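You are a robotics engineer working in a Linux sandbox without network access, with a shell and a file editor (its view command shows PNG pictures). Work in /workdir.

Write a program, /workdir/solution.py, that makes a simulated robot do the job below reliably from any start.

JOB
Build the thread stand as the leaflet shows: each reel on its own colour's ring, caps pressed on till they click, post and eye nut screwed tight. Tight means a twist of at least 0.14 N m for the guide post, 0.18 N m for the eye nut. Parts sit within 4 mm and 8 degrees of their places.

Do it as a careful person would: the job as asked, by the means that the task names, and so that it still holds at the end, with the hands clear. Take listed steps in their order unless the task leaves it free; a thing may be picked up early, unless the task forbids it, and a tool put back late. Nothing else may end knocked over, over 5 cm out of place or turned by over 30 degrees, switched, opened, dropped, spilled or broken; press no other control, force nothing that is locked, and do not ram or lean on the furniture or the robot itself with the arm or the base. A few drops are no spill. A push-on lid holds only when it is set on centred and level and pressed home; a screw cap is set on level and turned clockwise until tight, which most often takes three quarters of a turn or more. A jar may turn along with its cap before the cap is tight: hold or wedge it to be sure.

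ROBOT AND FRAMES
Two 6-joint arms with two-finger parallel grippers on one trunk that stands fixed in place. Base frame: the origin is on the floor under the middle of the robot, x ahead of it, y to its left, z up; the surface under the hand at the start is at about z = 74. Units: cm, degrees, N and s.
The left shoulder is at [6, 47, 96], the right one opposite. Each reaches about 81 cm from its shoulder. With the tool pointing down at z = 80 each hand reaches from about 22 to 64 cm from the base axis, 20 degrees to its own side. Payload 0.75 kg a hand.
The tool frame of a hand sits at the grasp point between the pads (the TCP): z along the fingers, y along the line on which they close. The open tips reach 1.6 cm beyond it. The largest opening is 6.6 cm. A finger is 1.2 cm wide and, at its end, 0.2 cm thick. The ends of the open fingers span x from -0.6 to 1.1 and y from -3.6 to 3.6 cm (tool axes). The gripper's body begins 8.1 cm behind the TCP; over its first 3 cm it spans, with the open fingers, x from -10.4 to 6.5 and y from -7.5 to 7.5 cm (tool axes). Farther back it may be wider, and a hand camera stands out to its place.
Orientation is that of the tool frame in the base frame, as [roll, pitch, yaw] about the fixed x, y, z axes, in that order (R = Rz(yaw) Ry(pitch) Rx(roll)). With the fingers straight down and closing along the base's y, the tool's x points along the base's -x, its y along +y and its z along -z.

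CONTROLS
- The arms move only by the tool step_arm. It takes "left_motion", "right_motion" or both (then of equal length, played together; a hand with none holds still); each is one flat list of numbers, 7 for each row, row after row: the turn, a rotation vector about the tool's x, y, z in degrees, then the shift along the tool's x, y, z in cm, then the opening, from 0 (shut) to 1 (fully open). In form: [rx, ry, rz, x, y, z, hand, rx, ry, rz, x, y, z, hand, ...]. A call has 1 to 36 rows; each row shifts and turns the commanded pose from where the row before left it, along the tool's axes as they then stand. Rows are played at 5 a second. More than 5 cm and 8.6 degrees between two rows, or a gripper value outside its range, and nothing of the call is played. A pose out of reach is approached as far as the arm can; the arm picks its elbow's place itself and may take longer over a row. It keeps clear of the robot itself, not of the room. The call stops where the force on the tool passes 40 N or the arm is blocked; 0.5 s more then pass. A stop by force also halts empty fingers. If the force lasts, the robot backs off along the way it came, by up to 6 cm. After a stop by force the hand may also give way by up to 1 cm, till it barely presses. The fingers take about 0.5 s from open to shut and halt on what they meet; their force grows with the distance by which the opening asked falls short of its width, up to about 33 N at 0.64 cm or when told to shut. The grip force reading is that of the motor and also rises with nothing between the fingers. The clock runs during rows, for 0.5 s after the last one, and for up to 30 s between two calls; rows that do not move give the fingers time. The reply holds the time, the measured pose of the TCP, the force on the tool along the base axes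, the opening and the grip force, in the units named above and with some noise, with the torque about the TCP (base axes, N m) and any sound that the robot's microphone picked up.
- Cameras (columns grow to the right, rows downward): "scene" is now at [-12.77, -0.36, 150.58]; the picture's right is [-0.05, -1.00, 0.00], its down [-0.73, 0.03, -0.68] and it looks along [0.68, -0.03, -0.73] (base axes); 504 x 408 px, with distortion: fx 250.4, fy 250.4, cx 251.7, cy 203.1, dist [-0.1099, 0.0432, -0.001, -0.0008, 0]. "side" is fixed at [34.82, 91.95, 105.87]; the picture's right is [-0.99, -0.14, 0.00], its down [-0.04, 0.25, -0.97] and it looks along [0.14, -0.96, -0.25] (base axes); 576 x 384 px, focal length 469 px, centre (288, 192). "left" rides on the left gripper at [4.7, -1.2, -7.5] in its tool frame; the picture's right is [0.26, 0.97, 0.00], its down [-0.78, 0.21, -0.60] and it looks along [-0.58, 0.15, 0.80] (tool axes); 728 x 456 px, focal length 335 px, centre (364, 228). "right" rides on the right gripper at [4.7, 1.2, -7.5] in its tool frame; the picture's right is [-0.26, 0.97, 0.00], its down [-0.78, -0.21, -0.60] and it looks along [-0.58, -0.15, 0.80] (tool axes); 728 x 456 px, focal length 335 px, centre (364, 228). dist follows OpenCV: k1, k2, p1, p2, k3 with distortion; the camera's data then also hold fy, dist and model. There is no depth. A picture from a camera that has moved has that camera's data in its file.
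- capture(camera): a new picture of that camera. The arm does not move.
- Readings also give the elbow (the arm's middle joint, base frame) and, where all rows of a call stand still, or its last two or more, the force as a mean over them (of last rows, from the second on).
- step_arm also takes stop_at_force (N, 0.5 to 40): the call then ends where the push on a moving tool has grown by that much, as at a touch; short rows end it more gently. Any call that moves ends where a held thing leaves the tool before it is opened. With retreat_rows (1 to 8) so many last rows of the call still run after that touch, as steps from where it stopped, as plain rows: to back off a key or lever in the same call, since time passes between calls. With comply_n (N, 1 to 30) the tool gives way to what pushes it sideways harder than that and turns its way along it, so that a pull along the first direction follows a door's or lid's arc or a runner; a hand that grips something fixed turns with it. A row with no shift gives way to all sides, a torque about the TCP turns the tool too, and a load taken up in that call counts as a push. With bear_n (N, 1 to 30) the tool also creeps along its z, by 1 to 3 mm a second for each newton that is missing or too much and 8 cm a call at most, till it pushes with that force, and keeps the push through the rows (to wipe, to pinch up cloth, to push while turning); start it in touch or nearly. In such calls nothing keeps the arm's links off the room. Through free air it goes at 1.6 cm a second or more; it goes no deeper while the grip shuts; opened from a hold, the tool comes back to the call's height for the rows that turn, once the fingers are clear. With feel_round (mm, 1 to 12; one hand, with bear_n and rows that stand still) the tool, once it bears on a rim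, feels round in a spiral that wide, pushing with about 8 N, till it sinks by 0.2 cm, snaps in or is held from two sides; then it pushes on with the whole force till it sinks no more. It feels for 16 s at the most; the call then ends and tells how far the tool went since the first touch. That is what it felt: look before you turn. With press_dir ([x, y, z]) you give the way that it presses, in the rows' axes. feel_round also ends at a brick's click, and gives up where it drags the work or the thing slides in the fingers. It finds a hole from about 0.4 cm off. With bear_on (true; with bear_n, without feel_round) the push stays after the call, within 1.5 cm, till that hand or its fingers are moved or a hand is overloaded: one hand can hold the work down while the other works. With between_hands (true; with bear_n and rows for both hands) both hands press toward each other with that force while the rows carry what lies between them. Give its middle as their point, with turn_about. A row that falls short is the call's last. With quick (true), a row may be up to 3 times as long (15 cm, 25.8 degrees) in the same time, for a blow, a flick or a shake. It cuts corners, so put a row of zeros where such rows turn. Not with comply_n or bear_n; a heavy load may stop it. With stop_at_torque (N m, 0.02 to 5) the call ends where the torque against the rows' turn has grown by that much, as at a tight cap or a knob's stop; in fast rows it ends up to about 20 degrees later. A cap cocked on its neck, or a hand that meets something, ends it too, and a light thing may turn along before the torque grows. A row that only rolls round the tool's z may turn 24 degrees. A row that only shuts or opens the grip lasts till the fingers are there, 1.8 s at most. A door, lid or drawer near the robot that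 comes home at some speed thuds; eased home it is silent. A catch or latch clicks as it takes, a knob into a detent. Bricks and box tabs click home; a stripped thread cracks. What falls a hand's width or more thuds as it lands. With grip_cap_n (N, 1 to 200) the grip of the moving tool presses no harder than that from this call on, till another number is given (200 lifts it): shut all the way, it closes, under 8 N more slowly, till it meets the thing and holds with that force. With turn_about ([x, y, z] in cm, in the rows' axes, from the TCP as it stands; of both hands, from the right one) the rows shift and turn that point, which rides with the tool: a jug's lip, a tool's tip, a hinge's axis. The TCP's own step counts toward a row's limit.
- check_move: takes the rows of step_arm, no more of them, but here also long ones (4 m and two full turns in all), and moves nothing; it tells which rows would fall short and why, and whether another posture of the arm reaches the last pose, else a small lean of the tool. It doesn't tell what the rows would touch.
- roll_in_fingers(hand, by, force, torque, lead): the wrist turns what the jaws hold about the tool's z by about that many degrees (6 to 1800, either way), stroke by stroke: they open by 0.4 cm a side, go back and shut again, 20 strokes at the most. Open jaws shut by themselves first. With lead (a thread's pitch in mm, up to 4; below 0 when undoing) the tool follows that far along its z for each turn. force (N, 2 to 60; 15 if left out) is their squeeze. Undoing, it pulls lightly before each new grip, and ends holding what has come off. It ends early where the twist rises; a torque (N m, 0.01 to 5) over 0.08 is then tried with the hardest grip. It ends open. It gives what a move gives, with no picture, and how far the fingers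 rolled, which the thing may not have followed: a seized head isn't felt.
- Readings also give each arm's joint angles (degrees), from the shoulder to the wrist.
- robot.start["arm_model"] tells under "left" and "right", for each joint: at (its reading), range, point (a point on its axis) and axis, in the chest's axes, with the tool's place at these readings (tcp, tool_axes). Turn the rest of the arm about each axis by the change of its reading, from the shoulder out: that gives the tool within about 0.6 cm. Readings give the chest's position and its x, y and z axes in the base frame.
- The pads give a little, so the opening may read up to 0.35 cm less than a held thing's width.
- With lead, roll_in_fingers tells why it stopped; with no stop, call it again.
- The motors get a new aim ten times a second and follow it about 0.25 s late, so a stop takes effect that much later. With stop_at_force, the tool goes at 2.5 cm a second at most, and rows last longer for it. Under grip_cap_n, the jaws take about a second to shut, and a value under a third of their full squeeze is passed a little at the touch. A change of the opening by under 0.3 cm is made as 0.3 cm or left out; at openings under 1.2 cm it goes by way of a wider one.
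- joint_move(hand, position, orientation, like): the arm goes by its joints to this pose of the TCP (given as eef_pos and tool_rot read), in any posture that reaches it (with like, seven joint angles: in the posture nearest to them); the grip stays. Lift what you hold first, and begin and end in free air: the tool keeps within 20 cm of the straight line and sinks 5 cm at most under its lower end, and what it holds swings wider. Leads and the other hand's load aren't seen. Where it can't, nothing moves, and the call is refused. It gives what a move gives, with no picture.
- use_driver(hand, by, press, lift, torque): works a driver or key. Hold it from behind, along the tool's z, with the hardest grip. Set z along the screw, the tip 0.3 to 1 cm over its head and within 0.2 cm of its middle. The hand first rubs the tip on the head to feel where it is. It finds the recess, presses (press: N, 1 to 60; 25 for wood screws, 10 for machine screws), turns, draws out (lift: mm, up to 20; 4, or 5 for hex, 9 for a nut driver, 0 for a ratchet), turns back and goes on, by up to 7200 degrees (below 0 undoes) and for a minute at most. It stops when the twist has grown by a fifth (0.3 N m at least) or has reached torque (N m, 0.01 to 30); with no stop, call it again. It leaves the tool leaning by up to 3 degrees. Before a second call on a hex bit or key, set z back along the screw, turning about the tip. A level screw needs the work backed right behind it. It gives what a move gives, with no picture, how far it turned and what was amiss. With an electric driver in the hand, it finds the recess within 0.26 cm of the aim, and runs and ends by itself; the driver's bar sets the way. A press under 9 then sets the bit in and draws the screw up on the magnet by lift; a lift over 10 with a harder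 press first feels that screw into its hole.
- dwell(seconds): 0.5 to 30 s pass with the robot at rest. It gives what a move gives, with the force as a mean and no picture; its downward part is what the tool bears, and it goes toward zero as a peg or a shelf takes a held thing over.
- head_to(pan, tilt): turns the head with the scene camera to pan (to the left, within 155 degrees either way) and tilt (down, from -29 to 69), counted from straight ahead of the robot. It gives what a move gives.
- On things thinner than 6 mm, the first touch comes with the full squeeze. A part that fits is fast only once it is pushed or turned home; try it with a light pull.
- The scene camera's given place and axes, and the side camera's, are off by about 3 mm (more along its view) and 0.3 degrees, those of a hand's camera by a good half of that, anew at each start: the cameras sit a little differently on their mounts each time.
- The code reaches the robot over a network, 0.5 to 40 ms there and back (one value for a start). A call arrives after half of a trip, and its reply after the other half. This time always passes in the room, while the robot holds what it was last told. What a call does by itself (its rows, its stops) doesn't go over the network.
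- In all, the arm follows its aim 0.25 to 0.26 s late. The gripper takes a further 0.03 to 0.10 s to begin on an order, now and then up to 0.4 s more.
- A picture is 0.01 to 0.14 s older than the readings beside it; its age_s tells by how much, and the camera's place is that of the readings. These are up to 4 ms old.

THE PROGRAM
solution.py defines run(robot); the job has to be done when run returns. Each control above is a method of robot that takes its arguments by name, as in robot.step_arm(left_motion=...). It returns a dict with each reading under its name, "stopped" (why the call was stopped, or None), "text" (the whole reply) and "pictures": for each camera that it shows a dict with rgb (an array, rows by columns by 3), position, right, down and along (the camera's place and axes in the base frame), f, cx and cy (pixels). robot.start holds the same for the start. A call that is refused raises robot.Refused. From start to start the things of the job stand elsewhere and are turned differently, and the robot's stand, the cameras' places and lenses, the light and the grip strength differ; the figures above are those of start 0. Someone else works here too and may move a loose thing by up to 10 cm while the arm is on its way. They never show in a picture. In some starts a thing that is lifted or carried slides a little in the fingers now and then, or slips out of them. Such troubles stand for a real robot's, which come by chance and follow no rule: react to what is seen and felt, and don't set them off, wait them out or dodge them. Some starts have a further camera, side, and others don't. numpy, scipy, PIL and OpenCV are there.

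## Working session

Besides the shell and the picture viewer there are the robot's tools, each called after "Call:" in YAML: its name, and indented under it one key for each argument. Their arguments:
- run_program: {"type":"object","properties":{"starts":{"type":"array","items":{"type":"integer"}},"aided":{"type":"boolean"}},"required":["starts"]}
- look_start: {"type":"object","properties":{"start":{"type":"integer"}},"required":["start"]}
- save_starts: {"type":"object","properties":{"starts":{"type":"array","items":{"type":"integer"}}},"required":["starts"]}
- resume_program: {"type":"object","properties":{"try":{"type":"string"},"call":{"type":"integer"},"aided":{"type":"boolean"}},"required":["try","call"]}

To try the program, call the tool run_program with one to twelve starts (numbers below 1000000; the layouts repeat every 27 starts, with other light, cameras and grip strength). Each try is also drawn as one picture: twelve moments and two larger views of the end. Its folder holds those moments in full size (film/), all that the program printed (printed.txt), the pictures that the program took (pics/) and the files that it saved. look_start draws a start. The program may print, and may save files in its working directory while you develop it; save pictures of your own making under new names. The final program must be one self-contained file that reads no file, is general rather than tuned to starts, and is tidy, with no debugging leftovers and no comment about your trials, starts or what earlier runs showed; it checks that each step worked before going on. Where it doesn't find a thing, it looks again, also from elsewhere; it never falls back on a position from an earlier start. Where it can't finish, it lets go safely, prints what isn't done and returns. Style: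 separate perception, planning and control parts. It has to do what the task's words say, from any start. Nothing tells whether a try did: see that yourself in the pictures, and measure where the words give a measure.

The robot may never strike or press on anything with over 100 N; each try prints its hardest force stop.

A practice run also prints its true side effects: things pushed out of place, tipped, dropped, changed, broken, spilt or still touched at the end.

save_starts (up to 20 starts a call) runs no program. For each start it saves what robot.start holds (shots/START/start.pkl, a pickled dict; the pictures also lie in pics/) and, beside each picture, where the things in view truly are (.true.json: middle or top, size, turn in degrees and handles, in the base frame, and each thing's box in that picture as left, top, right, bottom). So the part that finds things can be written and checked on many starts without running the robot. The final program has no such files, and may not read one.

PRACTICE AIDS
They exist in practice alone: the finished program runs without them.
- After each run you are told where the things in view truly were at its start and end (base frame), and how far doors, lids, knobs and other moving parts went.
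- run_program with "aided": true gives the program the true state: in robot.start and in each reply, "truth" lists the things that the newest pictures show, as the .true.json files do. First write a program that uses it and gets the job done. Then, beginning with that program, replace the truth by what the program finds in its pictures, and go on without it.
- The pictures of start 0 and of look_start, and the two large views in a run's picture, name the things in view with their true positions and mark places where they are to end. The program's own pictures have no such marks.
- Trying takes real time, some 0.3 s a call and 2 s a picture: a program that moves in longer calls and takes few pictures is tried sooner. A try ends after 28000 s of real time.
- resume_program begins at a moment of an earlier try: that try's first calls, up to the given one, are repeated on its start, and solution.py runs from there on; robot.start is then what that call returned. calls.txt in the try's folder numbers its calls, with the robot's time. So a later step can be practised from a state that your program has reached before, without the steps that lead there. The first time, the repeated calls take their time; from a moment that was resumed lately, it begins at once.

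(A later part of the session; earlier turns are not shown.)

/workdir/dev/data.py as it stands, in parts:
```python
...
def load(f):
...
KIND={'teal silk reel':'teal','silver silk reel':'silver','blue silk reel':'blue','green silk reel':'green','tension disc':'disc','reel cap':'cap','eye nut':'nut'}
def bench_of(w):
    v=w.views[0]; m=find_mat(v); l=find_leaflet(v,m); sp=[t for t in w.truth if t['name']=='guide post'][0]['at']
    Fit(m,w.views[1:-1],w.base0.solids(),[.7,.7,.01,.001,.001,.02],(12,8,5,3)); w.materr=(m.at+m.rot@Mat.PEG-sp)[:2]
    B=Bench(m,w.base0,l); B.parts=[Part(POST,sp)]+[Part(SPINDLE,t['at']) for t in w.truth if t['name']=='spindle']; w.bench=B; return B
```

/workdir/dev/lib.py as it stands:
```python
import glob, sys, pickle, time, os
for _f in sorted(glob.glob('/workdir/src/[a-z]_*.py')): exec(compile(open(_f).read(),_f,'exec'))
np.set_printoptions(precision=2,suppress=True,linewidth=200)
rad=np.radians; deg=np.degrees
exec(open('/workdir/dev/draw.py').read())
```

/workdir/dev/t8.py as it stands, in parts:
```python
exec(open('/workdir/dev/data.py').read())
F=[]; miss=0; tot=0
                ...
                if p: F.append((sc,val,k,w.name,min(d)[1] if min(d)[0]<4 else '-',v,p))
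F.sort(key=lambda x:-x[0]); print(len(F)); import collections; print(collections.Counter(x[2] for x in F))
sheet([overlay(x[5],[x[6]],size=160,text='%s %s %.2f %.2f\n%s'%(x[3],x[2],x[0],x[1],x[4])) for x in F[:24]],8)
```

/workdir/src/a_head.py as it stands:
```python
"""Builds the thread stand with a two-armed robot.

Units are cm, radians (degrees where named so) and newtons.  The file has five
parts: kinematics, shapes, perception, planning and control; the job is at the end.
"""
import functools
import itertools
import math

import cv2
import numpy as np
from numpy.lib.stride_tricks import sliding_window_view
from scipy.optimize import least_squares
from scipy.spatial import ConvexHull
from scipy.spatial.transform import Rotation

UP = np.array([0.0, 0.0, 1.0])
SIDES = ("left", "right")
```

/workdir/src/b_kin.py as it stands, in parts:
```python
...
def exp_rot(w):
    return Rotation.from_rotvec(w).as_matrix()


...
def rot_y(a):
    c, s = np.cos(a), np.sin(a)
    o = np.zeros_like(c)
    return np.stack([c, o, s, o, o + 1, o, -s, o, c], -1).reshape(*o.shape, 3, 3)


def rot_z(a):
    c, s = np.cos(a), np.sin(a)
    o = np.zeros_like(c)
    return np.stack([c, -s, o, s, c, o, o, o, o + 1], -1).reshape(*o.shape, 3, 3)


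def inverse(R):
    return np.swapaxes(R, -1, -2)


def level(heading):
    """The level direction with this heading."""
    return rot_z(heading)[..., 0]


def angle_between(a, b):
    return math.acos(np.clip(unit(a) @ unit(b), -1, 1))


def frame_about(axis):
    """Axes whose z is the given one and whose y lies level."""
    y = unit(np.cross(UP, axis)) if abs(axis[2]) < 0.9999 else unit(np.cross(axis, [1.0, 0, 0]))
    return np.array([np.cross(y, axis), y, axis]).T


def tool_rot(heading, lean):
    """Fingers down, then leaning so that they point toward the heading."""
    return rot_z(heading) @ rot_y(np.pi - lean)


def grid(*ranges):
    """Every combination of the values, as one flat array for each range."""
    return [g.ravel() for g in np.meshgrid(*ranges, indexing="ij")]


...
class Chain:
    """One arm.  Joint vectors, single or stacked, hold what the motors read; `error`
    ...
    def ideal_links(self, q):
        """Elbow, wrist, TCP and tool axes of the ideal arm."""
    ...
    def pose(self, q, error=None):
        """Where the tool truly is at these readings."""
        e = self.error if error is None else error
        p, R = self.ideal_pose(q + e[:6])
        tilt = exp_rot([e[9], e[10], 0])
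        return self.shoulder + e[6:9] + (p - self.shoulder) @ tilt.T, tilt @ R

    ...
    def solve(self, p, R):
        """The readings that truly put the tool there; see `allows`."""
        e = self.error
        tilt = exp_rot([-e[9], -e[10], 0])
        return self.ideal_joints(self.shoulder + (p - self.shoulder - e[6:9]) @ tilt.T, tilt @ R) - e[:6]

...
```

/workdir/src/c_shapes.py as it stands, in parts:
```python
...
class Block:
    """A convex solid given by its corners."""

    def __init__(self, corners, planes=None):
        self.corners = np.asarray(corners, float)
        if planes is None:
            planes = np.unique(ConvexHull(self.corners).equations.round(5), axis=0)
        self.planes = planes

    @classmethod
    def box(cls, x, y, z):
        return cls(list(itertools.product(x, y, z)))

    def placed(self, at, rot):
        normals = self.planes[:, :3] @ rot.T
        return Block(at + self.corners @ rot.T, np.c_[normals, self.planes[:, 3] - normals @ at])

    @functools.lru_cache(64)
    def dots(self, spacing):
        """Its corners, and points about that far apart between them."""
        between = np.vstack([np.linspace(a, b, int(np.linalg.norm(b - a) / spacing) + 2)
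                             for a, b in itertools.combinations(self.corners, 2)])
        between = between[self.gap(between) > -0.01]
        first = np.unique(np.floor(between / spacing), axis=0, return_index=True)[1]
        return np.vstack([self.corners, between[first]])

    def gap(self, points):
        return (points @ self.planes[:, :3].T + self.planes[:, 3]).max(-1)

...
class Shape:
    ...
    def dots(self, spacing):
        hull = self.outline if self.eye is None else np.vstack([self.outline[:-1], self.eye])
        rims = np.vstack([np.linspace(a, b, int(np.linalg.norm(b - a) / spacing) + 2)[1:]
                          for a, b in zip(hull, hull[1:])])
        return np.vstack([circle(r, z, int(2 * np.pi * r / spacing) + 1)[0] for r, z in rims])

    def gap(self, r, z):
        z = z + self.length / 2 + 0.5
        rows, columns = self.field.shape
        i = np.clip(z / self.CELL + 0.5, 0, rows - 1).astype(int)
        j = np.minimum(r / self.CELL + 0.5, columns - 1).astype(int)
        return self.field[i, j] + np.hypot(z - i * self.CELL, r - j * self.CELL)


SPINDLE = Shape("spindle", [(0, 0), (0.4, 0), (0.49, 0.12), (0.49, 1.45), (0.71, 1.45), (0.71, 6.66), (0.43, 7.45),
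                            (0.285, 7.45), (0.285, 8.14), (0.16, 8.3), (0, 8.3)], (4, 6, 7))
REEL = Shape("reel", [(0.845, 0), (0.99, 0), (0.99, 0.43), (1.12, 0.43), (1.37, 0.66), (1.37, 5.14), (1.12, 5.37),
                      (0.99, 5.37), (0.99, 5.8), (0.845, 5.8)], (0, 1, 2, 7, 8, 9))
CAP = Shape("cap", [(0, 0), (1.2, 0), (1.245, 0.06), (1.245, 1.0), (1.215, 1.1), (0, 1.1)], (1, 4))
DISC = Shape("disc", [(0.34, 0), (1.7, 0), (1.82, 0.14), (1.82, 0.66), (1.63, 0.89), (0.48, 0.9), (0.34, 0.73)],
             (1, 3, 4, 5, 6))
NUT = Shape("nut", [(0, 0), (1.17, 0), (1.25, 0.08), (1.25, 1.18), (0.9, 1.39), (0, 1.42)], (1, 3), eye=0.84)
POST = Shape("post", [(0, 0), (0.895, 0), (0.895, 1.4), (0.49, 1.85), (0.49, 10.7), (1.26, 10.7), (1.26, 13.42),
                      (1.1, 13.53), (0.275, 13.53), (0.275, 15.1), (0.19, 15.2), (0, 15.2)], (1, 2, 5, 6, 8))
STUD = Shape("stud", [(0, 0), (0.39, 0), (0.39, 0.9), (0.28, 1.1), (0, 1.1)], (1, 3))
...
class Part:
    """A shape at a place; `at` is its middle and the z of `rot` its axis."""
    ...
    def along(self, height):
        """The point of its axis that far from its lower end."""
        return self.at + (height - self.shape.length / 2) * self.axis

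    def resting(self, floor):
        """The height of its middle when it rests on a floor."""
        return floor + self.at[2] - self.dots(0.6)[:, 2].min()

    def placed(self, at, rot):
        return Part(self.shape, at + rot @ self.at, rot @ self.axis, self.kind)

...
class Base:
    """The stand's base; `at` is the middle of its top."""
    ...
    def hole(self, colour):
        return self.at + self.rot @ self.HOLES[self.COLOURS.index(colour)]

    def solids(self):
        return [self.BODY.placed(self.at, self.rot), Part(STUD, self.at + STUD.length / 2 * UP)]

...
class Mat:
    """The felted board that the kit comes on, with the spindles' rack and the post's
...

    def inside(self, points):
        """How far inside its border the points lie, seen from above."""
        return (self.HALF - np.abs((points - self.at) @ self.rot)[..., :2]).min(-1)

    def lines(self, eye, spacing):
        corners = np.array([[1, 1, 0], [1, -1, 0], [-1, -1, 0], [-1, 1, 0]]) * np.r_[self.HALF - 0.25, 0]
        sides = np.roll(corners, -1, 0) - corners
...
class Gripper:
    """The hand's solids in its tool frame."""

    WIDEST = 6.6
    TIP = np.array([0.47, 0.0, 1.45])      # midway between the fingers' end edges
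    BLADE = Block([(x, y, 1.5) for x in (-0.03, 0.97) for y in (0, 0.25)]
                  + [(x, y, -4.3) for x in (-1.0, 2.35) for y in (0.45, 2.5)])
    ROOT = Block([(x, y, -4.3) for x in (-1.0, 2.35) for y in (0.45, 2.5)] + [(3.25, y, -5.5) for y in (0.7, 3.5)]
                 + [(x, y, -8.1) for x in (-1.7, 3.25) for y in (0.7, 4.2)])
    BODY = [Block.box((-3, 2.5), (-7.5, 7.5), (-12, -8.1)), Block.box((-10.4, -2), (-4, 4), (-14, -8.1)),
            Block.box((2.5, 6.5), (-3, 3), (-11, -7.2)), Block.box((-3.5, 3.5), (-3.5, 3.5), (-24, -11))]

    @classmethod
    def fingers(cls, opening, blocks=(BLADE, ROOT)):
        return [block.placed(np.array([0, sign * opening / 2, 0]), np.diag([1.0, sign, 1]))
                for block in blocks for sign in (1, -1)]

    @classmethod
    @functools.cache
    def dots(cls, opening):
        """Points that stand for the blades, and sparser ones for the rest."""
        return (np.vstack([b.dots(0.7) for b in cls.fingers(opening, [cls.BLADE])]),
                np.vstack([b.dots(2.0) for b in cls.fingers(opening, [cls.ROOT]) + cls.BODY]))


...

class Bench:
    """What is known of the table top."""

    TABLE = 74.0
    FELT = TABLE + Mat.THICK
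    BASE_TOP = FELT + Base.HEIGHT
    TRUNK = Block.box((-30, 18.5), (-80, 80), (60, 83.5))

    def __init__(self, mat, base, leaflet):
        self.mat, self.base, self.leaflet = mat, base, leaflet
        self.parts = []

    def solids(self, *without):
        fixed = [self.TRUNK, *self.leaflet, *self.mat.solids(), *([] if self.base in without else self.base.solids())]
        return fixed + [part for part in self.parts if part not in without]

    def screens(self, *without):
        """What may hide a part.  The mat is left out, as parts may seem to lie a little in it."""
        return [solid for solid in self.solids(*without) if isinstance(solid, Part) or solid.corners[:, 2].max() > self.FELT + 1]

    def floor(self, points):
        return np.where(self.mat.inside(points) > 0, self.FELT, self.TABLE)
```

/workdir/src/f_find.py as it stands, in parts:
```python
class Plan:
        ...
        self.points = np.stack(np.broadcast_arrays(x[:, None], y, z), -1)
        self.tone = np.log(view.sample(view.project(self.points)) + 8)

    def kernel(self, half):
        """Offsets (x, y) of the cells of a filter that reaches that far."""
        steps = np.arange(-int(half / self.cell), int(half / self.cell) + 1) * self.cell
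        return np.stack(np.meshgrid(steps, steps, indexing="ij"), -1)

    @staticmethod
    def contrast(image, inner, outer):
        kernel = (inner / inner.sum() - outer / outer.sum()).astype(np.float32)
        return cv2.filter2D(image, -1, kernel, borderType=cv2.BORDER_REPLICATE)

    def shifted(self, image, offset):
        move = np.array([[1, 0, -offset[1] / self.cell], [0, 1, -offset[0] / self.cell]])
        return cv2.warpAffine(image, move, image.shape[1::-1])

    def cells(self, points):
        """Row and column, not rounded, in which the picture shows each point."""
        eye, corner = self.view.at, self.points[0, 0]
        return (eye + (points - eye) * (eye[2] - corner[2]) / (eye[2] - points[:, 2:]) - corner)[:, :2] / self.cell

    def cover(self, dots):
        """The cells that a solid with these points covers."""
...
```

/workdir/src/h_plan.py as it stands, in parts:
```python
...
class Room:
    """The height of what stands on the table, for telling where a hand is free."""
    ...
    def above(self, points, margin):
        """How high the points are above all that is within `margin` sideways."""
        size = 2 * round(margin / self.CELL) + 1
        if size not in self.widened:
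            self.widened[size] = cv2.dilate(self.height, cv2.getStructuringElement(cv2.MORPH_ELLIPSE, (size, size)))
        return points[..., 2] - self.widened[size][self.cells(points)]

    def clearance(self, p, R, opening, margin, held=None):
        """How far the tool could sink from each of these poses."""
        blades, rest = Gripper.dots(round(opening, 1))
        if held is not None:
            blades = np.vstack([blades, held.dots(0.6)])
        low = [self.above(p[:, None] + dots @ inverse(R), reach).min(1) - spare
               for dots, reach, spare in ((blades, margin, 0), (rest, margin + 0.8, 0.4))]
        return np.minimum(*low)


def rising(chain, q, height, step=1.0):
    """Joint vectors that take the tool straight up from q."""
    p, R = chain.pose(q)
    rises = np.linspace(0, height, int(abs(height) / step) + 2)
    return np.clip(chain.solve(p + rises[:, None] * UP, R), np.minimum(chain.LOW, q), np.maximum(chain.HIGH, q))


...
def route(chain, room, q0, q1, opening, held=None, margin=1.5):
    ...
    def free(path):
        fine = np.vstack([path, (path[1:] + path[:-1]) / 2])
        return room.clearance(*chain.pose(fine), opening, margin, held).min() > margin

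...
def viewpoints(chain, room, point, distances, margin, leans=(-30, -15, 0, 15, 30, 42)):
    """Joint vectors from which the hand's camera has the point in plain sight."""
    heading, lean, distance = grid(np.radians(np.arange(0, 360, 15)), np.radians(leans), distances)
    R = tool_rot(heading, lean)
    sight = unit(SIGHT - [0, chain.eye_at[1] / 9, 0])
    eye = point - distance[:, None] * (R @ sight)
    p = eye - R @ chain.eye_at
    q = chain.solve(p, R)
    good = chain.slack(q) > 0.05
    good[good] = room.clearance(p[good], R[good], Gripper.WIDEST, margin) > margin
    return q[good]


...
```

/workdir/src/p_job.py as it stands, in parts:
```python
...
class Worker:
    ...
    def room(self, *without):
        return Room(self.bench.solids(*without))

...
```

```bash
cd /workdir; python - <<'EOF'
s=open('src/h_plan.py').read()
old=s[s.index("    def clearance(self, p, R"):s.index("def rising(")]
new='''    def clearance(self, chain, q, opening, margin, held=None):
        """How far the hand could sink from each of these joint vectors."""
        p, R = chain.pose(q)
        blades, rest = Gripper.dots(round(opening, 1))
        if held is not None:
            blades = np.vstack([blades, held.dots(0.6)])
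        elbow, wrist, _, _ = chain.ideal_links(q + chain.error[:6])
        forearm = wrist[:, None] + np.linspace(0, 0.7, 8)[:, None] * (elbow - wrist)[:, None]
        return np.min([self.above(p[:, None] + blades @ inverse(R), margin).min(1),
                       self.above(p[:, None] + rest @ inverse(R), margin + 0.8).min(1) - 0.4,
                       self.above(forearm, 5).min(1) - 5], 0)


'''
s=s.replace(old,new)
s=s.replace("room.clearance(*chain.pose(fine), opening, margin, held)","room.clearance(chain, fine, opening, margin, held)")
s=s.replace("room.clearance(p[good], R[good], Gripper.WIDEST, margin)","room.clearance(chain, q[good], Gripper.WIDEST, margin)")
open('src/h_plan.py','w').write(s)

s=open('src/c_shapes.py').read()
old=s[s.index("class Bench:"):]
new='''class Seat:
    """Where a part belongs: on the base, or on top of the part in the seat `host`."""

    DEPTH = {SPINDLE: 1.45, REEL: 6.85, CAP: 0.8, POST: 1.1, DISC: 1.67, NUT: 0.77}     # how far each goes in or on

    def __init__(self, bench, kind, shape, colour=None, host=None):
        self.bench, self.kind, self.shape, self.colour, self.host = bench, kind, shape, colour, host
        self.depth = self.DEPTH[shape]
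        self.part = None

    def __str__(self):
        return {SPINDLE: f"spindle in the {self.colour} ring", REEL: f"{self.colour} reel",
                CAP: f"cap on the {self.colour} reel", POST: "guide post", DISC: "tension disc", NUT: "eye nut"}[self.shape]

    def mouth(self):
        """Where the part's lower end first meets what takes it."""
        if self.host:
            return self.host.part.along(self.host.shape.length)
        return self.bench.base.hole(self.colour) if self.colour else self.bench.base.at + STUD.length * UP

    def filled(self, lift=0.0):
        return Part(self.shape, self.mouth() + (self.shape.length / 2 - self.depth + lift) * UP, UP, self.kind)


class Bench:
    """What is known of the table top."""

    TABLE = 74.0
    FELT = TABLE + Mat.THICK
    BASE_TOP = FELT + Base.HEIGHT
    TRUNK = Block.box((-30, 18.5), (-80, 80), (60, 83.5))

    def __init__(self, mat, base, leaflet):
        self.mat, self.base, self.leaflet = mat, base, leaflet
        self.loose = []
        spindles = [Seat(self, "spindle", SPINDLE, colour) for colour in Base.COLOURS]
        post = Seat(self, "post", POST)
        self.steps = [spindles, [Seat(self, s.colour, REEL, s.colour, s) for s in spindles],
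                      [Seat(self, "cap", CAP, s.colour, s) for s in spindles],
                      [post], [Seat(self, "disc", DISC, host=post)], [Seat(self, "nut", NUT, host=post)]]
        self.seats = sum(self.steps, [])

    def stocked(self):
        """The spindles in their rack and the post on its peg, as the kit comes."""
        feet = [(SPINDLE, foot) for foot in Mat.SPINDLES] + [(POST, Mat.PEG)]
        return [Part(shape, self.mat.at + self.mat.rot @ foot + shape.length / 2 * UP, UP, shape.name) for shape, foot in feet]

    def missing(self):
        """The kinds of which more are needed than are known to lie about."""
        needed = collections.Counter(seat.kind for seat in self.seats if not seat.part)
        return list(needed - collections.Counter(part.kind for part in self.loose))

    def move_base(self, base):
        turn = base.rot @ self.base.rot.T
        for seat in self.seats:
            if seat.part:
                seat.part = seat.part.placed(base.at - turn @ self.base.at, turn)
        self.base = base

    def solids(self, *without):
        fixed = [self.TRUNK, *self.leaflet, *self.mat.solids(), *([] if self.base in without else self.base.solids())]
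        return fixed + [part for part in self.loose + [s.part for s in self.seats] if part and part not in without]

    def screens(self, *without):
        """What may hide a part.  The mat is left out, as parts may seem to lie a little in it."""
        return [s for s in self.solids(*without) if isinstance(s, Part) or s.corners[:, 2].max() > self.FELT + 1]

    def floor(self, points):
        return np.where(self.mat.inside(points) > 0, self.FELT, self.TABLE)
'''
s=s.replace(old,new)
s=s.replace('''    def solids(self):
        return [self.BODY.placed(self.at, self.rot), Part(STUD''','''    def inside(self, points):
        """How far inside its border the points lie, seen from above."""
        return (7.5 - np.abs((points - self.at) @ self.rot)[..., :2]).min(-1)

    def solids(self):
        return [self.BODY.placed(self.at, self.rot), Part(STUD''')
open('src/c_shapes.py','w').write(s)
s=open('src/a_head.py').read()
s=s.replace("import functools","import collections\nimport functools")
open('src/a_head.py','w').write(s)
s=open('src/b_kin.py').read()
s=s.replace('''def tool_rot(''','''def turn_onto(a, b):
    """The least turn that takes direction a to direction b."""
    normal = np.cross(a, b)
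    return exp_rot(normal * angle_between(a, b) / max(np.linalg.norm(normal), 1e-9))


def tool_rot(''')
open('src/b_kin.py','w').write(s)
s=open('dev/data.py').read()
s=s.replace("B.parts=","B.loose=")
open('dev/data.py','w').write(s)
EOF
cat > src/i_grasp.py <<'EOF'


# For each shape: the stretch of its length that gives the pads a hold, and where to aim them.
BANDS = {SPINDLE: ((1.6, 6.6), (3.3, 4.3, 5.4)), REEL: ((0.8, 5.0), (1.6, 2.9, 4.2)),
         CAP: ((0.06, 1.05), np.linspace(0.05, 1.05, 7)), DISC: ((0.12, 0.75), (0.45, 0.6, 0.75, 0.9)),
         NUT: ((0.08, 1.18), (0.55, 0.75, 0.95, 1.15)), POST: ((10.7, 13.4), (11.5, 12.3))}
SPINS = rot_z(np.radians(np.arange(0, 360, 10)))
ELBOW_ROOM = 1.5    # how much wider than a part the fingers open round it


def opening_for(shape):
    return 2 * shape.radius + ELBOW_ROOM


class Holds:
    """Ways to hold a shape, each as the part's middle and axes in the tool frame.  The
    part's axis always lies midway between the fingers, at some pitch to them."""

    def __init__(self, parts):
        self.parts = parts
        self.at, self.rot = np.array([p.at for p in parts]), np.array([p.rot for p in parts])
        self.pitch = np.arccos(np.clip(-self.rot[:, 2, 2], -1, 1))
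        shape = parts[0].shape
        band, step = np.linspace(*BANDS[shape][0], 40, retstep=True)
        points = self.at[:, None] + (band - shape.length / 2)[:, None] * self.rot[:, None, :, 2]
        cover = np.clip(Gripper.on_pad(points), 0, 0.45).sum(1) * step
        self.cost = 1.5 * np.square(np.maximum(1 - cover / 0.33, 0))

    @classmethod
    @functools.cache
    def all(cls, shape):
        parts = []
        for pitch, height, deep in zip(*grid(np.radians(np.arange(-180, 180, 6)), BANDS[shape][1], (0.4, 0.75))):
            axis = np.array([-math.sin(pitch), 0, -math.cos(pitch)])
            part = Part(shape, Gripper.PAD - deep * UP - (height - shape.length / 2) * axis, axis)
            if (deep < 0.5 or abs(axis[0]) > 0.5) and min(b.gap(part.dots(1.0)).min() for b in Gripper.BODY) > 1:
                parts.append(part)
        return cls([part for part, cost in zip(parts, cls(parts).cost) if cost < 0.9])


def stances(chain, room, part, holds, rise=4.0, spins=len(SPINS)):
    """For each hold, the cost of the best way to have the hand on the part where it is
    and to rise from there, and the joints for it.  Only so many `spins` of the hand
    about the part's axis are checked against the room."""
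    R = part.rot @ SPINS @ inverse(holds.rot)[:, None]
    p = part.at - np.einsum("nsij,nj->nsi", R, holds.at)
    cost, q = np.full(R.shape[:2], np.inf), np.zeros((*R.shape[:2], 6))
    good = (R[..., 2, 2] < -0.5) & (np.abs(R[..., 2, 1]) < 0.58)
    q[good] = chain.solve(p[good], R[good])
    slack = np.minimum(chain.slack(q[good]), chain.slack(chain.solve(p[good] + rise * UP, R[good])))
    cost[good] = (np.where(slack > 0.04, np.maximum(0.6 - 3 * slack, 0), np.inf) + 3 * R[good][:, 2, 1] ** 2
                  + 0.5 * (1 + R[good][:, 2, 2]) + 0.05 * np.square(q[good][:, [3, 5]]).sum(1))
    good = np.isfinite(cost) & (cost <= np.sort(cost, 1)[:, spins - 1:spins])
    cost[~good] = np.inf
    if good.any():
        tight, wide = (room.clearance(chain, q[good], opening_for(part.shape), margin) for margin in (0.2, 0.8))
        cost[good] += np.where(tight > 0.05, 1.2 * np.square(np.maximum(1 - tight / 0.4, 0)) + 0.6 * (wide < 0), np.inf)
    best = cost.argmin(1)
    return cost[np.arange(len(best)), best], q[np.arange(len(best)), best]


def seat_stances(chain, room, seat, holds):
    """As `stances`, for a seat; also gives which way up the part goes, as 1 or -1."""
    options = []
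    for sign in (1, -1)[:1 + (seat.shape is REEL)]:
        part = seat.filled()
        part.rot = frame_about(sign * UP)
        cost, q = stances(chain, room, part, holds, seat.depth + 2.5)
        pitch = holds.pitch if sign > 0 else np.pi - holds.pitch
        if seat.shape in (POST, NUT):
            cost = cost + np.where(pitch < 0.06, 0, 0.8) + 6 * pitch ** 2
        else:
            cost = cost + (0.3 if seat.shape is REEL else 1.5) * pitch ** 2
        if seat.shape is SPINDLE:
            cost = cost + 0.15 * np.linalg.norm(holds.at - SPINDLE.length / 2 * holds.rot[..., 2] - Gripper.PAD, axis=1)
        options.append((cost, q, np.full(len(cost), sign)))
    best = np.argmin([cost for cost, _, _ in options], 0)
    return [np.array(values)[best, np.arange(len(best))] for values in zip(*options)]


def rest_spots(bench, room, chains, avoid=None):
    """Free places on the mat: two that suit each arm and two that both can share."""
    x, y = grid(np.arange(-11.5, 12), np.arange(-31.5, 32))
    spots = bench.mat.at + np.c_[x, y, 0 * x] @ bench.mat.rot.T
    spots = spots[room.above(spots, 4.4) > -0.3]
    if avoid:
        spots = spots[avoid(spots) < -4.4]
    apart = np.array([np.linalg.norm((spots - chain.shoulder)[:, :2], axis=1) for chain in chains])
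    cramped = 4.0 * (room.above(spots, 7) < -0.3) + 4.0 * (room.above(spots, 11) < -5)
    chosen = []
    for cost in (apart.max(0), *(np.abs(far - 47) for far in apart)):
        for _ in range(2):
            free = np.all([np.linalg.norm(spots - spot, axis=1) > 6 for spot in chosen] + [np.isfinite(cost)], 0)
            if free.any():
                chosen.append(spots[free][(cost + cramped)[free].argmin()])
    return chosen


class Relay:
    """Plans how a part gets to its goal: at once, or by being set down and taken anew,
    by the same hand or the other.  With no seat, the goal is any free place to rest."""

    def __init__(self, chains, bench, part, seat=None, avoid=None):
        self.chains, self.seat, self.holds = chains, seat, Holds.all(part.shape)
        self.room = Room(bench.solids(part))
        self.spots = rest_spots(bench, self.room, chains, avoid)
        self.rests, self.onward = [], np.zeros(0)
        self.ahead = np.array([seat_stances(chain, self.room, seat, self.holds)[0] if seat
                               else np.full(len(self.holds.cost), np.inf) for chain in chains])

    def add_rests(self):
        """Work out, for each way to set the part down, what it costs from there on."""
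        shape = self.holds.parts[0].shape
        standing = {REEL: [UP, -UP], CAP: [UP, -UP], NUT: [UP], DISC: [UP]}.get(shape, [])
        lying = [] if shape is DISC else list(level(np.radians(np.arange(0, 360, 30))))
        for spot, axis in itertools.product(self.spots, standing + lying):
            self.rests.append(Part(shape, spot, axis))
            self.rests[-1].at[2] = self.rests[-1].resting(Bench.FELT)
        costs = np.array([[stances(chain, self.room, rest, self.holds, spins=2)[0] for chain in self.chains]
                          for rest in self.rests])
        rolling = np.array([0.6 * (abs(rest.axis[2]) < 0.5) for rest in self.rests])
        direct = self.ahead
        for _ in range(3):
            taking = (costs + self.holds.cost + self.ahead).min((1, 2)) + 1 if self.seat else 0
            self.onward = rolling + taking
            self.ahead = np.minimum(direct, (costs + self.onward[:, None, None]).min(0))

    def first(self, part):
        """How to take the part: the cost of all that follows, which arm, the hold and the joints."""
        cost, q = map(np.array, zip(*[stances(chain, self.room, part, self.holds) for chain in self.chains]))
        if (cost + self.holds.cost + self.ahead).min() > 2.5 and self.spots and not self.rests:
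            self.add_rests()
        total = cost + self.holds.cost + self.ahead
        arm, hold = np.unravel_index(total.argmin(), total.shape)
        return total[arm, hold], arm, self.holds.parts[hold], q[arm, hold]

    def then(self, chain, held):
        """Where the held part goes next: the cost, the joints, and the rest or, for the seat, None."""
        holds = Holds([held])
        options = [(np.inf, None, None)]
        if self.seat:
            cost, q, _ = seat_stances(chain, self.room, self.seat, holds)
            options.append((cost[0], q[0], None))
        if min(option[0] for option in options) > 3 and self.spots and not self.rests:
            self.add_rests()
        for rest, onward in zip(self.rests, self.onward):
            if np.isfinite(onward):
                cost, q = stances(chain, self.room, rest, holds)
                options.append((cost[0] + onward, q[0], rest))
        return min(options, key=lambda option: option[0])


def sweep_of(base, stops):
    """A function that tells how far inside the base's track through these stops points lie."""
    legs = [np.linspace(a, b, 12) for a, b in zip([base.at, *stops], stops)]
    bases = [Base(at, base.rot) for at in np.vstack(legs)]
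    return lambda points: np.max([b.inside(points) for b in bases], 0)


def haul_plan(bench, chains):
    """Stops that take the base to where the right hand can stand upright over its middle,
    the left one reaches all its holes, and few loose parts lie in the way."""
    base, best = bench.base, (np.inf, None)
    left, right = (chain.shoulder for chain in chains)
    fixed = np.vstack([s.dots(1.0) for s in bench.mat.solids()[1:] + [p for p in bench.loose if p.shape is POST]])
    others = [part.dots(1.0) for part in bench.loose if part.shape not in (POST, SPINDLE)]
    for x, y in zip(*grid(np.arange(33.0, 47), np.arange(-14.0, 3))):
        end = np.array([x, y, base.at[2]])
        reach = np.linalg.norm((end - right)[:2])
        if reach > 54.6 or bench.mat.inside(end) < 6.3:
            continue
        for stops in ([end], [np.array([x, base.at[1], base.at[2]]), end]):
            sweep = sweep_of(base, stops)
            cost = (0.25 * np.linalg.norm((end - left)[:2]) + 0.3 * max(0, reach - 53) + 0.2 * len(stops)
                    + 0.2 * max(0, 8 - bench.mat.inside(end))
                    + 3 * max(0, sweep(fixed).max() - min(-2.5, base.inside(fixed).max() - 0.01))
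                    + sum(sweep(dots).max() > -1.5 for dots in others))
            best = min(best, (cost, stops), key=lambda entry: entry[0])
    return best[1]
EOF
python - <<'EOF'
s=open('/workdir/src/c_shapes.py').read()
s=s.replace('''    TIP = np.array([0.47, 0.0, 1.45])      # midway between the fingers' end edges
''','''    PAD = np.array([0.35, 0.0, 1.5])       # where parts are taken, midway between the fingers' end edges
''')
s=s.replace('''    @classmethod
    def fingers(cls''','''    @staticmethod
    def on_pad(points):
        """How far inside the pads' outline the points lie."""
        x, back = points[..., 0], 1.5 - points[..., 2]
        return np.min([back, x + 0.15 + 0.17 * back, 0.97 + 0.24 * back - x, 2 - back], 0)

    @classmethod
    def fingers(cls''')
open('/workdir/src/c_shapes.py','w').write(s)
EOF
python -c "
import json,glob
print(glob.glob('/workdir/shots/9/*'),glob.glob('/workdir/shots/9/pics/*'))
t=json.load(open(glob.glob('/workdir/shots/9/pics/*scene.true.json')[0])); print(str(t)[:900])"
```

```text
['/workdir/shots/9/start.pkl', '/workdir/shots/9/pics'] ['/workdir/shots/9/pics/000_scene.png', '/workdir/shots/9/pics/000_left.json', '/workdir/shots/9/pics/000_left.png', '/workdir/shots/9/pics/000_side.true.json', '/workdir/shots/9/pics/000_scene.json', '/workdir/shots/9/pics/000_scene.true.json', '/workdir/shots/9/pics/000_right.true.json', '/workdir/shots/9/pics/000_right.png', '/workdir/shots/9/pics/000_left.true.json', '/workdir/shots/9/pics/000_side.json', '/workdir/shots/9/pics/000_right.json', '/workdir/shots/9/pics/000_side.png']
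{'time_s': 0.0, 'things': [{'name': 'thread stand base', 'centre': [54.2, -4.0, 77.2], 'size': [15.0, 15.0, 4.3], 'yaw': 96.0, 'tilt': 0, 'foot_top_z': [75.1, 79.4], 'box': [206, 163, 248, 201]}, {'name': 'spindle', 'centre': [56.5, 21.5, 79.4], 'size': [1.4, 1.4, 8.3], 'yaw': -90.0, 'tilt': 0, 'foot_top_z': [75.2, 83.5], 'box': [160, 175, 167, 188]}, {'name': 'teal silk reel', 'centre': [65.8, -35.5, 76.0], 'size': [2.7, 2.7, 5.8], 'yaw': 0.0, 'tilt': 71, 'foot_top_z': [73.8, 78.3], 'box': [286, 151, 295, 160]}, {'name': 'spindle', 'centre': [56.5, 16.5, 79.4], 'size': [1.4, 1.4, 8.3], 'yaw': -90.0, 'tilt': 0, 'foot_top_z': [75.2, 83.5], 'box': [172, 173, 179, 186]}, {'name': 'silver silk reel', 'centre': [37.5, -6.4, 76.5], 'size': [2.7, 2.7, 5.8], 'yaw': 4.0, 'tilt': 90, 'foot_top_z': [75.1, 77.8], 'box': [234, 205, 242, 221]}, {'name': 'spindle', 'centre': [56.5, 11.5, 79.4], 'size':
```

```bash
cd /workdir; cat > dev/p1.py <<'EOF'
exec(open('/workdir/dev/data.py').read())
import json
KIND.update({'spindle':'spindle','guide post':'post'})
def layout(n):
    T={}
    for m in (n,n+27):
        for f in glob.glob(f'/workdir/shots/{m}/pics/*.true.json'):
            for t in json.load(open(f))['things']:
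                if not any(np.linalg.norm(V(*t['centre'])-k)<1.2 for k in T): T[tuple(t['centre'])]=t
    T=list(T.values()); st=pickle.load(open(f'/workdir/shots/{n}/start.pkl','rb')); chains=[Chain(st,s) for s in SIDES]
    tb=[t for t in T if t['name']=='thread stand base'][0]; tp=[t for t in T if t['name']=='guide post'][0]
    mat=Mat(V(tp['centre'][0]-7,tp['centre'][1]+14,75.1),np.eye(3)); base=Base(V(*tb['centre'][:2],78.3),rot_z(rad(tb['yaw']+90)))
    p=st['pictures']['scene']; B=Bench(mat,base,[Block([(mat.at[0]+17+b,y,74+u) for b,u in ((-0.5,0),(5,31),(20,31),(20,0)) for y in (-26,26)])]); B.loose=B.stocked()
    for t in T:
        k=KIND.get(t['name'])
        if k in (None,'spindle','post'): continue
        ax=(rot_z(rad(t['yaw']))@rot_y(rad(t['tilt'])))[:,2]; part=Part(KINDS[k][0],t['centre'],ax,k)
        if 5<t['tilt']<85 or 95<t['tilt']<175:
            best=None
            for h in (0,90,180,270) if part.shape is not REEL else (0,180):
                c=Part(part.shape,t['centre'],(rot_z(rad(t['yaw']+h))@rot_y(rad(t['tilt'])))[:,2],k); d=c.dots(0.3); g=(d[:,2]-B.floor(d)).min()
                if best is None or g>best[0]: best=(g,c)
            part=best[1]
        B.loose.append(part)
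    return chains,B
def lean(c,q): R=c.pose(q)[1]; return int(deg(math.acos(-R[2,2])))
def carry(chains,B,part,seat,avoid=None):
    o=''
    for i in range(5):
        r=Relay(chains,B,part,seat,avoid); cost,arm,hold,q=r.first(part)
        if not np.isfinite(cost): return o+' NONE',None
        c2,q2,rest=r.then(chains[arm],hold); B.loose.remove(part)
        o+=('%.1f'%cost if i==0 else '')+'LR'[arm]+'%d>%d'%(lean(chains[arm],q),lean(chains[arm],q2))
        if rest is None: seat.part=seat.filled(); return o,seat.part
        part=Part(rest.shape,rest.at,rest.axis,part.kind); B.loose.append(part)
        if seat is None: return o,part
    return o+' LOOP',None
if __name__=='__main__':
  for n in map(int,sys.argv[1].split(',')):
    t0=time.time(); chains,B=layout(n); stops=haul_plan(B,chains); sw=sweep_of(B.base,stops); o=[]
    for p in [p for p in B.loose if p.shape not in (POST,SPINDLE) and sw(p.dots(1.0)).max()>-1.5]:
        o.append('clear '+p.kind+':'+carry(chains,B,p,None,sw)[0])
    B.move_base(Base(stops[-1],B.base.rot))
    for step in B.steps:
        for seat in sorted(step,key=lambda s:-np.linalg.norm(s.mouth()-chains[0].shoulder)):
            C=[p for p in B.loose if p.kind==seat.kind]
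            if not C: o.append(seat.kind+':?'); seat.part=seat.filled(); continue
            p=max(C,key=lambda p:p.at[1]); o.append(seat.kind[:3]+':'+carry(chains,B,p,seat)[0]); seat.part=seat.filled()
    print(n,[s[:2].round().tolist() for s in stops],' '.join(o),'%.0fs'%(time.time()-t0),flush=True)
EOF
python dev/p1.py 0,9,15
```

```text
0 [[36.0, 2.0], [36.0, -2.0]] clear teal:0.6R36>54 spi:0.6L18>18 spi:0.5L6>5 spi:0.4L0>0 spi:0.4L0>0 blu:1.0L54>36 sil:2.0L48>42L6>6 gre:3.3R10>0R53>36 tea:0.0R0>0 cap:0.7L18>18 cap:0.2L6>6 cap:0.4R11>12 cap:0.9R18>18 pos:0.5R0>0 dis:1.4R11>11 nut:2.1R54>36R0>0 24s
9 [[41.0, -7.0]] clear silver:0.6R35>54 spi:1.6L36>36 spi:0.9L24>24 spi:0.6L18>18 spi:0.8L24>24 tea:0.5R29>42 gre:0.3R28>36 sil:0.0R6>5 blu:1.0L37>54 cap:1.5L36>36 cap:1.4L36>36 cap:0.2R6>5 cap:4.1R54>35R53>36 pos:0.0R0>0 dis:1.5R12>11 nut:2.0R48>42R0>0 20s
15 [[36.0, -2.0]] clear teal:0.6R6>6 clear cap:0.3L0>0 spi:0.6L18>17 spi:0.5L5>6 spi:0.4L0>0 spi:0.5L5>6 blu:1.5L42>48 gre:1.2R42>48 sil:1.2L42>48 tea:1.5R37>53 cap:4.0L36>53L53>36 cap:0.2L6>5 cap:0.2L0>0 cap:0.2R6>5 pos:0.0R0>0 dis:0.9R0>0 nut:2.0R36>54R0>0 32s
```

```bash
cd /workdir; (OMP_NUM_THREADS=1 python dev/p1.py 1,2,3,4,5,6,7,8,10,11,12,13 > /tmp/p1a.txt 2>&1 &) ; OMP_NUM_THREADS=1 python dev/p1.py 14,16,17,18,19,20,21,22,23,24,25,26 > /tmp/p1b.txt 2>&1; sleep 20; cat /tmp/p1a.txt /tmp/p1b.txt | python -c "
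import sys,re
for l in sys.stdin:
    h=l[:l.index(']]')+2] if ']]' in l else l
    print(h,' '.join(x for x in re.findall(r'(?:clear )?\w+: ?\S+',l) if 'NONE' in x or 'LOOP' in x or '?' in x or float(re.search(r':(\d+\.\d)',x)[1])>2.6 or x.startswith('pos') and not x.endswith('>0')), l.count('clear'),l.split()[-1])"
```

```text
Traceback (most recent call last):
  File "/workdir/dev/p1.py", line 48, in <module>
  0 <module>Traceback (most recent call last):
  File "<string>", line 5, in <module>
    print(h,' '.join(x for x in re.findall(r'(?:clear )?\w+: ?\S+',l) if 'NONE' in x or 'LOOP' in x or '?' in x or float(re.search(r':(\d+\.\d)',x)[1])>2.6 or x.startswith('pos') and not x.endswith('>0')), l.count('clear'),l.split()[-1])
            ~~~~~~~~^^^^^^^^^^^^^^^^^^^^^^^^^^^^^^^^^^^^^^^^^^^^^^^^^^^^^^^^^^^^^^^^^^^^^^^^^^^^^^^^^^^^^^^^^^^^^^^^^^^^^^^^^^^^^^^^^^^^^^^^^^^^^^^^^^^^^^^^^^^^^^^^^^^^^^^^^^^^^^^^^^^^^^^^^^^^^^^^^^^^^^^^
  File "<string>", line 5, in <genexpr>
    print(h,' '.join(x for x in re.findall(r'(?:clear )?\w+: ?\S+',l) if 'NONE' in x or 'LOOP' in x or '?' in x or float(re.search(r':(\d+\.\d)',x)[1])>2.6 or x.startswith('pos') and not x.endswith('>0')), l.count('clear'),l.split()[-1])
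                                                                                                                         ~~~~~~~~~~~~~~~~~~~~~~~~~~^^^
TypeError: 'NoneType' object is not subscriptable
```

```bash
cd /workdir; cat /tmp/p1a.txt /tmp/p1b.txt | cut -c1-330
```

```text
Traceback (most recent call last):
  File "/workdir/dev/p1.py", line 48, in <module>
    p=max(C,key=lambda p:p.at[1]); o.append(seat.kind[:3]+':'+carry(chains,B,p,seat)[0]); seat.part=seat.filled()
                                                              ~~~~~^^^^^^^^^^^^^^^^^
  File "/workdir/dev/p1.py", line 33, in carry
    o+=('%.1f'%cost if i==0 else '')+'LR'[arm]+'%d>%d'%(lean(chains[arm],q),lean(chains[arm],q2))
                                                                            ~~~~^^^^^^^^^^^^^^^^
  File "/workdir/dev/p1.py", line 26, in lean
    def lean(c,q): R=c.pose(q)[1]; return int(deg(math.acos(-R[2,2])))
                                                  ~~~~~~~~~^^^^^^^^^
ValueError: math domain error
14 [[36.0, 2.0], [36.0, -3.0]] clear teal:0.6R6>6 clear silver:0.7R42>48 clear green:0.7R6>6 spi:0.7L18>17 spi:0.5L11>12 spi:0.4L0>0 spi:0.4L0>0 blu:1.0L42>48 sil:0.0R0>0 gre:0.9R42>48 tea:1.6R48>42 cap:0.8L17>17 cap:0.4L11>11 cap:0.2R6>5 cap:0.9R29>6 pos:0.5R0>0 dis:1.9R17>18 nut:1.9R54>36R0>0 23s
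16 [[36.0, -3.0]] clear silver:1.4L30>30 spi:0.7L18>18 spi:0.5L11>12 spi:0.5L5>6 spi:0.5L11>11 blu:1.5L47>42 sil:2.8R15>11R53>36 gre:0.8R42>47 tea:1.9R31>59R0>0 cap:0.8L18>17 cap:0.2R5>5 cap:0.2R6>6 cap:0.1R0>0 pos:0.0R0>0 dis:1.5R12>11 nut:1.9R54>36R0>0 23s
17 [[36.0, 4.0], [36.0, -3.0]] clear silver:0.5R42>48 clear green:0.6R47>42 spi:0.7L18>18 spi:0.5L11>12 spi:0.4L0>0 spi:0.4L0>0 gre:0.0R0>0 blu:0.8L36>53 tea:1.3R42>48 sil:0.0R0>0 cap:0.8L18>24 cap:0.4L12>11 cap: NONE cap: NONE pos:0.5R0>0 dis:1.1R0>0 nut:0.1R0>0 29s
18 [[41.0, -2.0], [41.0, -7.0]] spi:1.6L36>36 spi:0.8L24>24 spi:0.6L17>17 spi:0.6L12>11 blu:1.3L41>48 sil:1.1L37>54 gre:1.1R42>48 tea:1.7R42>48 cap:1.4L35>36 cap:0.8L24>24 cap:0.2R5>5 cap:0.1R0>0 pos:1.0R6>6 dis:0.9R0>0 nut:2.5R31>59R0>0 15s
19 [[41.0, 2.0], [41.0, -7.0]] clear teal:0.6R0>0 clear cap:0.6R24>24 spi:1.6L36>36 spi:0.8L24>24 spi:0.6L18>18 spi:0.5L6>6 blu:1.6L42>48 sil:0.8L42>48 gre:0.4R34>36 tea:1.4R42>47 cap:1.5L36>36 cap:0.8L24>23 cap:0.3R5>5 cap:0.4R6>6 pos:1.4R11>12 dis:2.0R24>24 nut:2.0R29>60R0>0 20s
20 [[36.0, 3.0], [36.0, -3.0]] clear teal:0.6R0>0 clear green:0.5R36>54 spi:0.7L18>17 spi:0.5L6>6 spi:0.5L6>5 spi:0.4L0>0 sil:1.0L42>48 blu:0.3L40>30 tea:2.5R5>6R54>36 gre:0.0R0>0 cap:0.9L24>24 cap:0.2L6>6 cap:3.4R32>60 cap:0.1R0>0 pos:0.5R0>0 dis:1.1R0>0 nut:1.9R48>42R0>0 27s
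21 [[37.0, -7.0], [37.0, -4.0]] spi:0.8L24>24 spi:0.5L12>11 spi:0.5L6>5 spi:0.5L11>12 blu:1.0L41>48 sil:0.8L42>48 gre:1.3R42>48 tea:1.2R47>42 cap:1.1L22>24 cap:0.5L12>11 cap:4.8R36>53R42>48 cap:0.1R0>0 pos:0.0R0>0 dis:1.5R11>11 nut:1.9R54>36R0>0 19s
22 [[36.0, 2.0], [36.0, -2.0]] clear silver:0.6R47>42 clear green:0.6R36>54 spi:0.6L18>18 spi:0.5L6>5 spi:0.4L0>0 spi:0.4L0>0 blu:1.4L42>48 sil:0.0R0>0 gre:0.0R12>11 tea:0.8R42>48 cap:0.7L18>18 cap:0.2L6>6 cap:0.5R12>12 cap:0.1R0>0 pos:0.5R0>0 dis:1.8R24>24 nut:1.9R53>36R0>0 19s
23 [[36.0, 2.0], [36.0, -3.0]] clear cap:0.6R17>17 spi:0.7L18>18 spi:0.5L12>12 spi:0.4L0>0 spi:0.4L0>0 blu:1.3L42>48 sil:1.4L48>42 gre:1.4R42>48 tea:0.8R41>47 cap:0.8L18>17 cap:0.3R6>6 cap:0.2R6>5 cap:0.3R5>5 pos:0.5R0>0 dis:1.7R18>17 nut:1.9R48>42R0>0 21s
24 [[37.0, -6.0]] spi:1.1L24>23 spi:0.6L18>18 spi:0.5L6>5 spi:0.5L11>11 sil:1.2R47>42 tea:1.0R41>47 blu:1.4L31>59 gre:1.8R42>47 cap:1.2L30>29 cap:0.4R6>6 cap:2.0R11>29 cap:0.1R0>0 pos:0.0R0>0 dis:1.5R12>11 nut:2.0R48>42R0>0 16s
25 [[41.0, 0.0], [41.0, -7.0]] clear silver:0.5R36>53 clear cap:0.2R0>0 spi:1.6L36>36 spi:1.0L24>24 spi:0.6L17>18 spi:0.5L5>6 tea:2.5R5>6R35>54 gre:0.8R42>48 sil:0.0R5>5 blu:1.0L30>59 cap:1.5L36>36 cap:0.2R0>0 cap:0.2R6>6 cap:0.1R0>0 pos:1.4R11>11 dis:2.0R24>23 nut:2.8R22>59R0>0 28s
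Traceback (most recent call last):
  File "/workdir/dev/p1.py", line 48, in <module>
    p=max(C,key=lambda p:p.at[1]); o.append(seat.kind[:3]+':'+carry(chains,B,p,seat)[0]); seat.part=seat.filled()
                                                              ~~~~~^^^^^^^^^^^^^^^^^
  File "/workdir/dev/p1.py", line 33, in carry
    o+=('%.1f'%cost if i==0 else '')+'LR'[arm]+'%d>%d'%(lean(chains[arm],q),lean(chains[arm],q2))
                                                                            ~~~~^^^^^^^^^^^^^^^^
  File "/workdir/dev/p1.py", line 26, in lean
    def lean(c,q): R=c.pose(q)[1]; return int(deg(math.acos(-R[2,2])))
                                                  ~~~~~~~~~^^^^^^^^^
ValueError: math domain error
```

```bash
cd /workdir; sed -i 's/math.acos(-R\[2,2\])/math.acos(min(1,-R[2,2]))/' dev/p1.py; (OMP_NUM_THREADS=1 python dev/p1.py 1,2,3,4,5,6,7 > /tmp/p1a.txt 2>&1 &) ; OMP_NUM_THREADS=1 python dev/p1.py 8,10,11,12,13,26 > /tmp/p1b.txt 2>&1; sleep 25; cat /tmp/p1a.txt /tmp/p1b.txt | python -c "
import sys,re
for l in sys.stdin:
    h=l[:l.index(']]')+2] if ']]' in l else l
    print(h,' '.join(x for x in re.findall(r'(?:clear )?\w+: ?\S+',l) if 'NONE' in x or 'LOOP' in x or '?' in x or float(re.search(r':(\d+\.\d)',x)[1])>2.6 or x.startswith('pos') and not x.endswith('>0')), l.count('clear'),l.split()[-1])"
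cat > /tmp/a.py <<'EOF'
__name__='x'
exec(open('/workdir/dev/p1.py').read())
c,B=layout(17); print(B.mat.at)
for p in B.loose:
    if p.kind=='cap': print(p.at,p.axis,B.mat.inside(p.at))
EOF
python /tmp/a.py
```

```text
1 [[37.0, -8.0]]  0 17s
2 [[39.0, 1.0], [39.0, -5.0]] nut:2.8R48>42R0>0 0 16s
3 [[37.0, 2.0], [37.0, -4.0]] pos:0.9R5>6 1 22s
4 [[38.0, -5.0]]  0 22s
5 [[36.0, 2.0], [36.0, -3.0]] nut:3.7R26>0R48>42R0>0 3 29s
6 [[41.0, -2.0], [41.0, -7.0]] cap:3.0L27>59 pos:1.0R6>6 3 28s
7 [[36.0, -3.0]]  1 16s
8 [[36.0, 2.0], [36.0, -3.0]] nut:3.8R27>5R48>42R0>0 2 27s
10 [[41.0, 2.0], [41.0, -7.0]] cap:4.1L36>53L42>48 pos:1.4R11>11 2 27s
11 [[36.0, 2.0], [36.0, -3.0]] nut:3.7R11>23R48>42R0>0 1 33s
12 [[36.0, -8.0], [36.0, -3.0]]  0 15s
13 [[36.0, -3.0]]  2 25s
26 [[36.0, 2.0], [36.0, -3.0]]  2 23s
[44.5  2.5 75.1]
[41.9 22.  75.7] [0. 0. 1.] 12.399999999999999
[51.9 38.2 75.2] [0.3  0.49 0.82] -0.7000000000000028
[47.  -9.9 75.7] [0. 0. 1.] 12.5
[ 50.4 -36.6  74.6] [0. 0. 1.] -4.100000000000001
```

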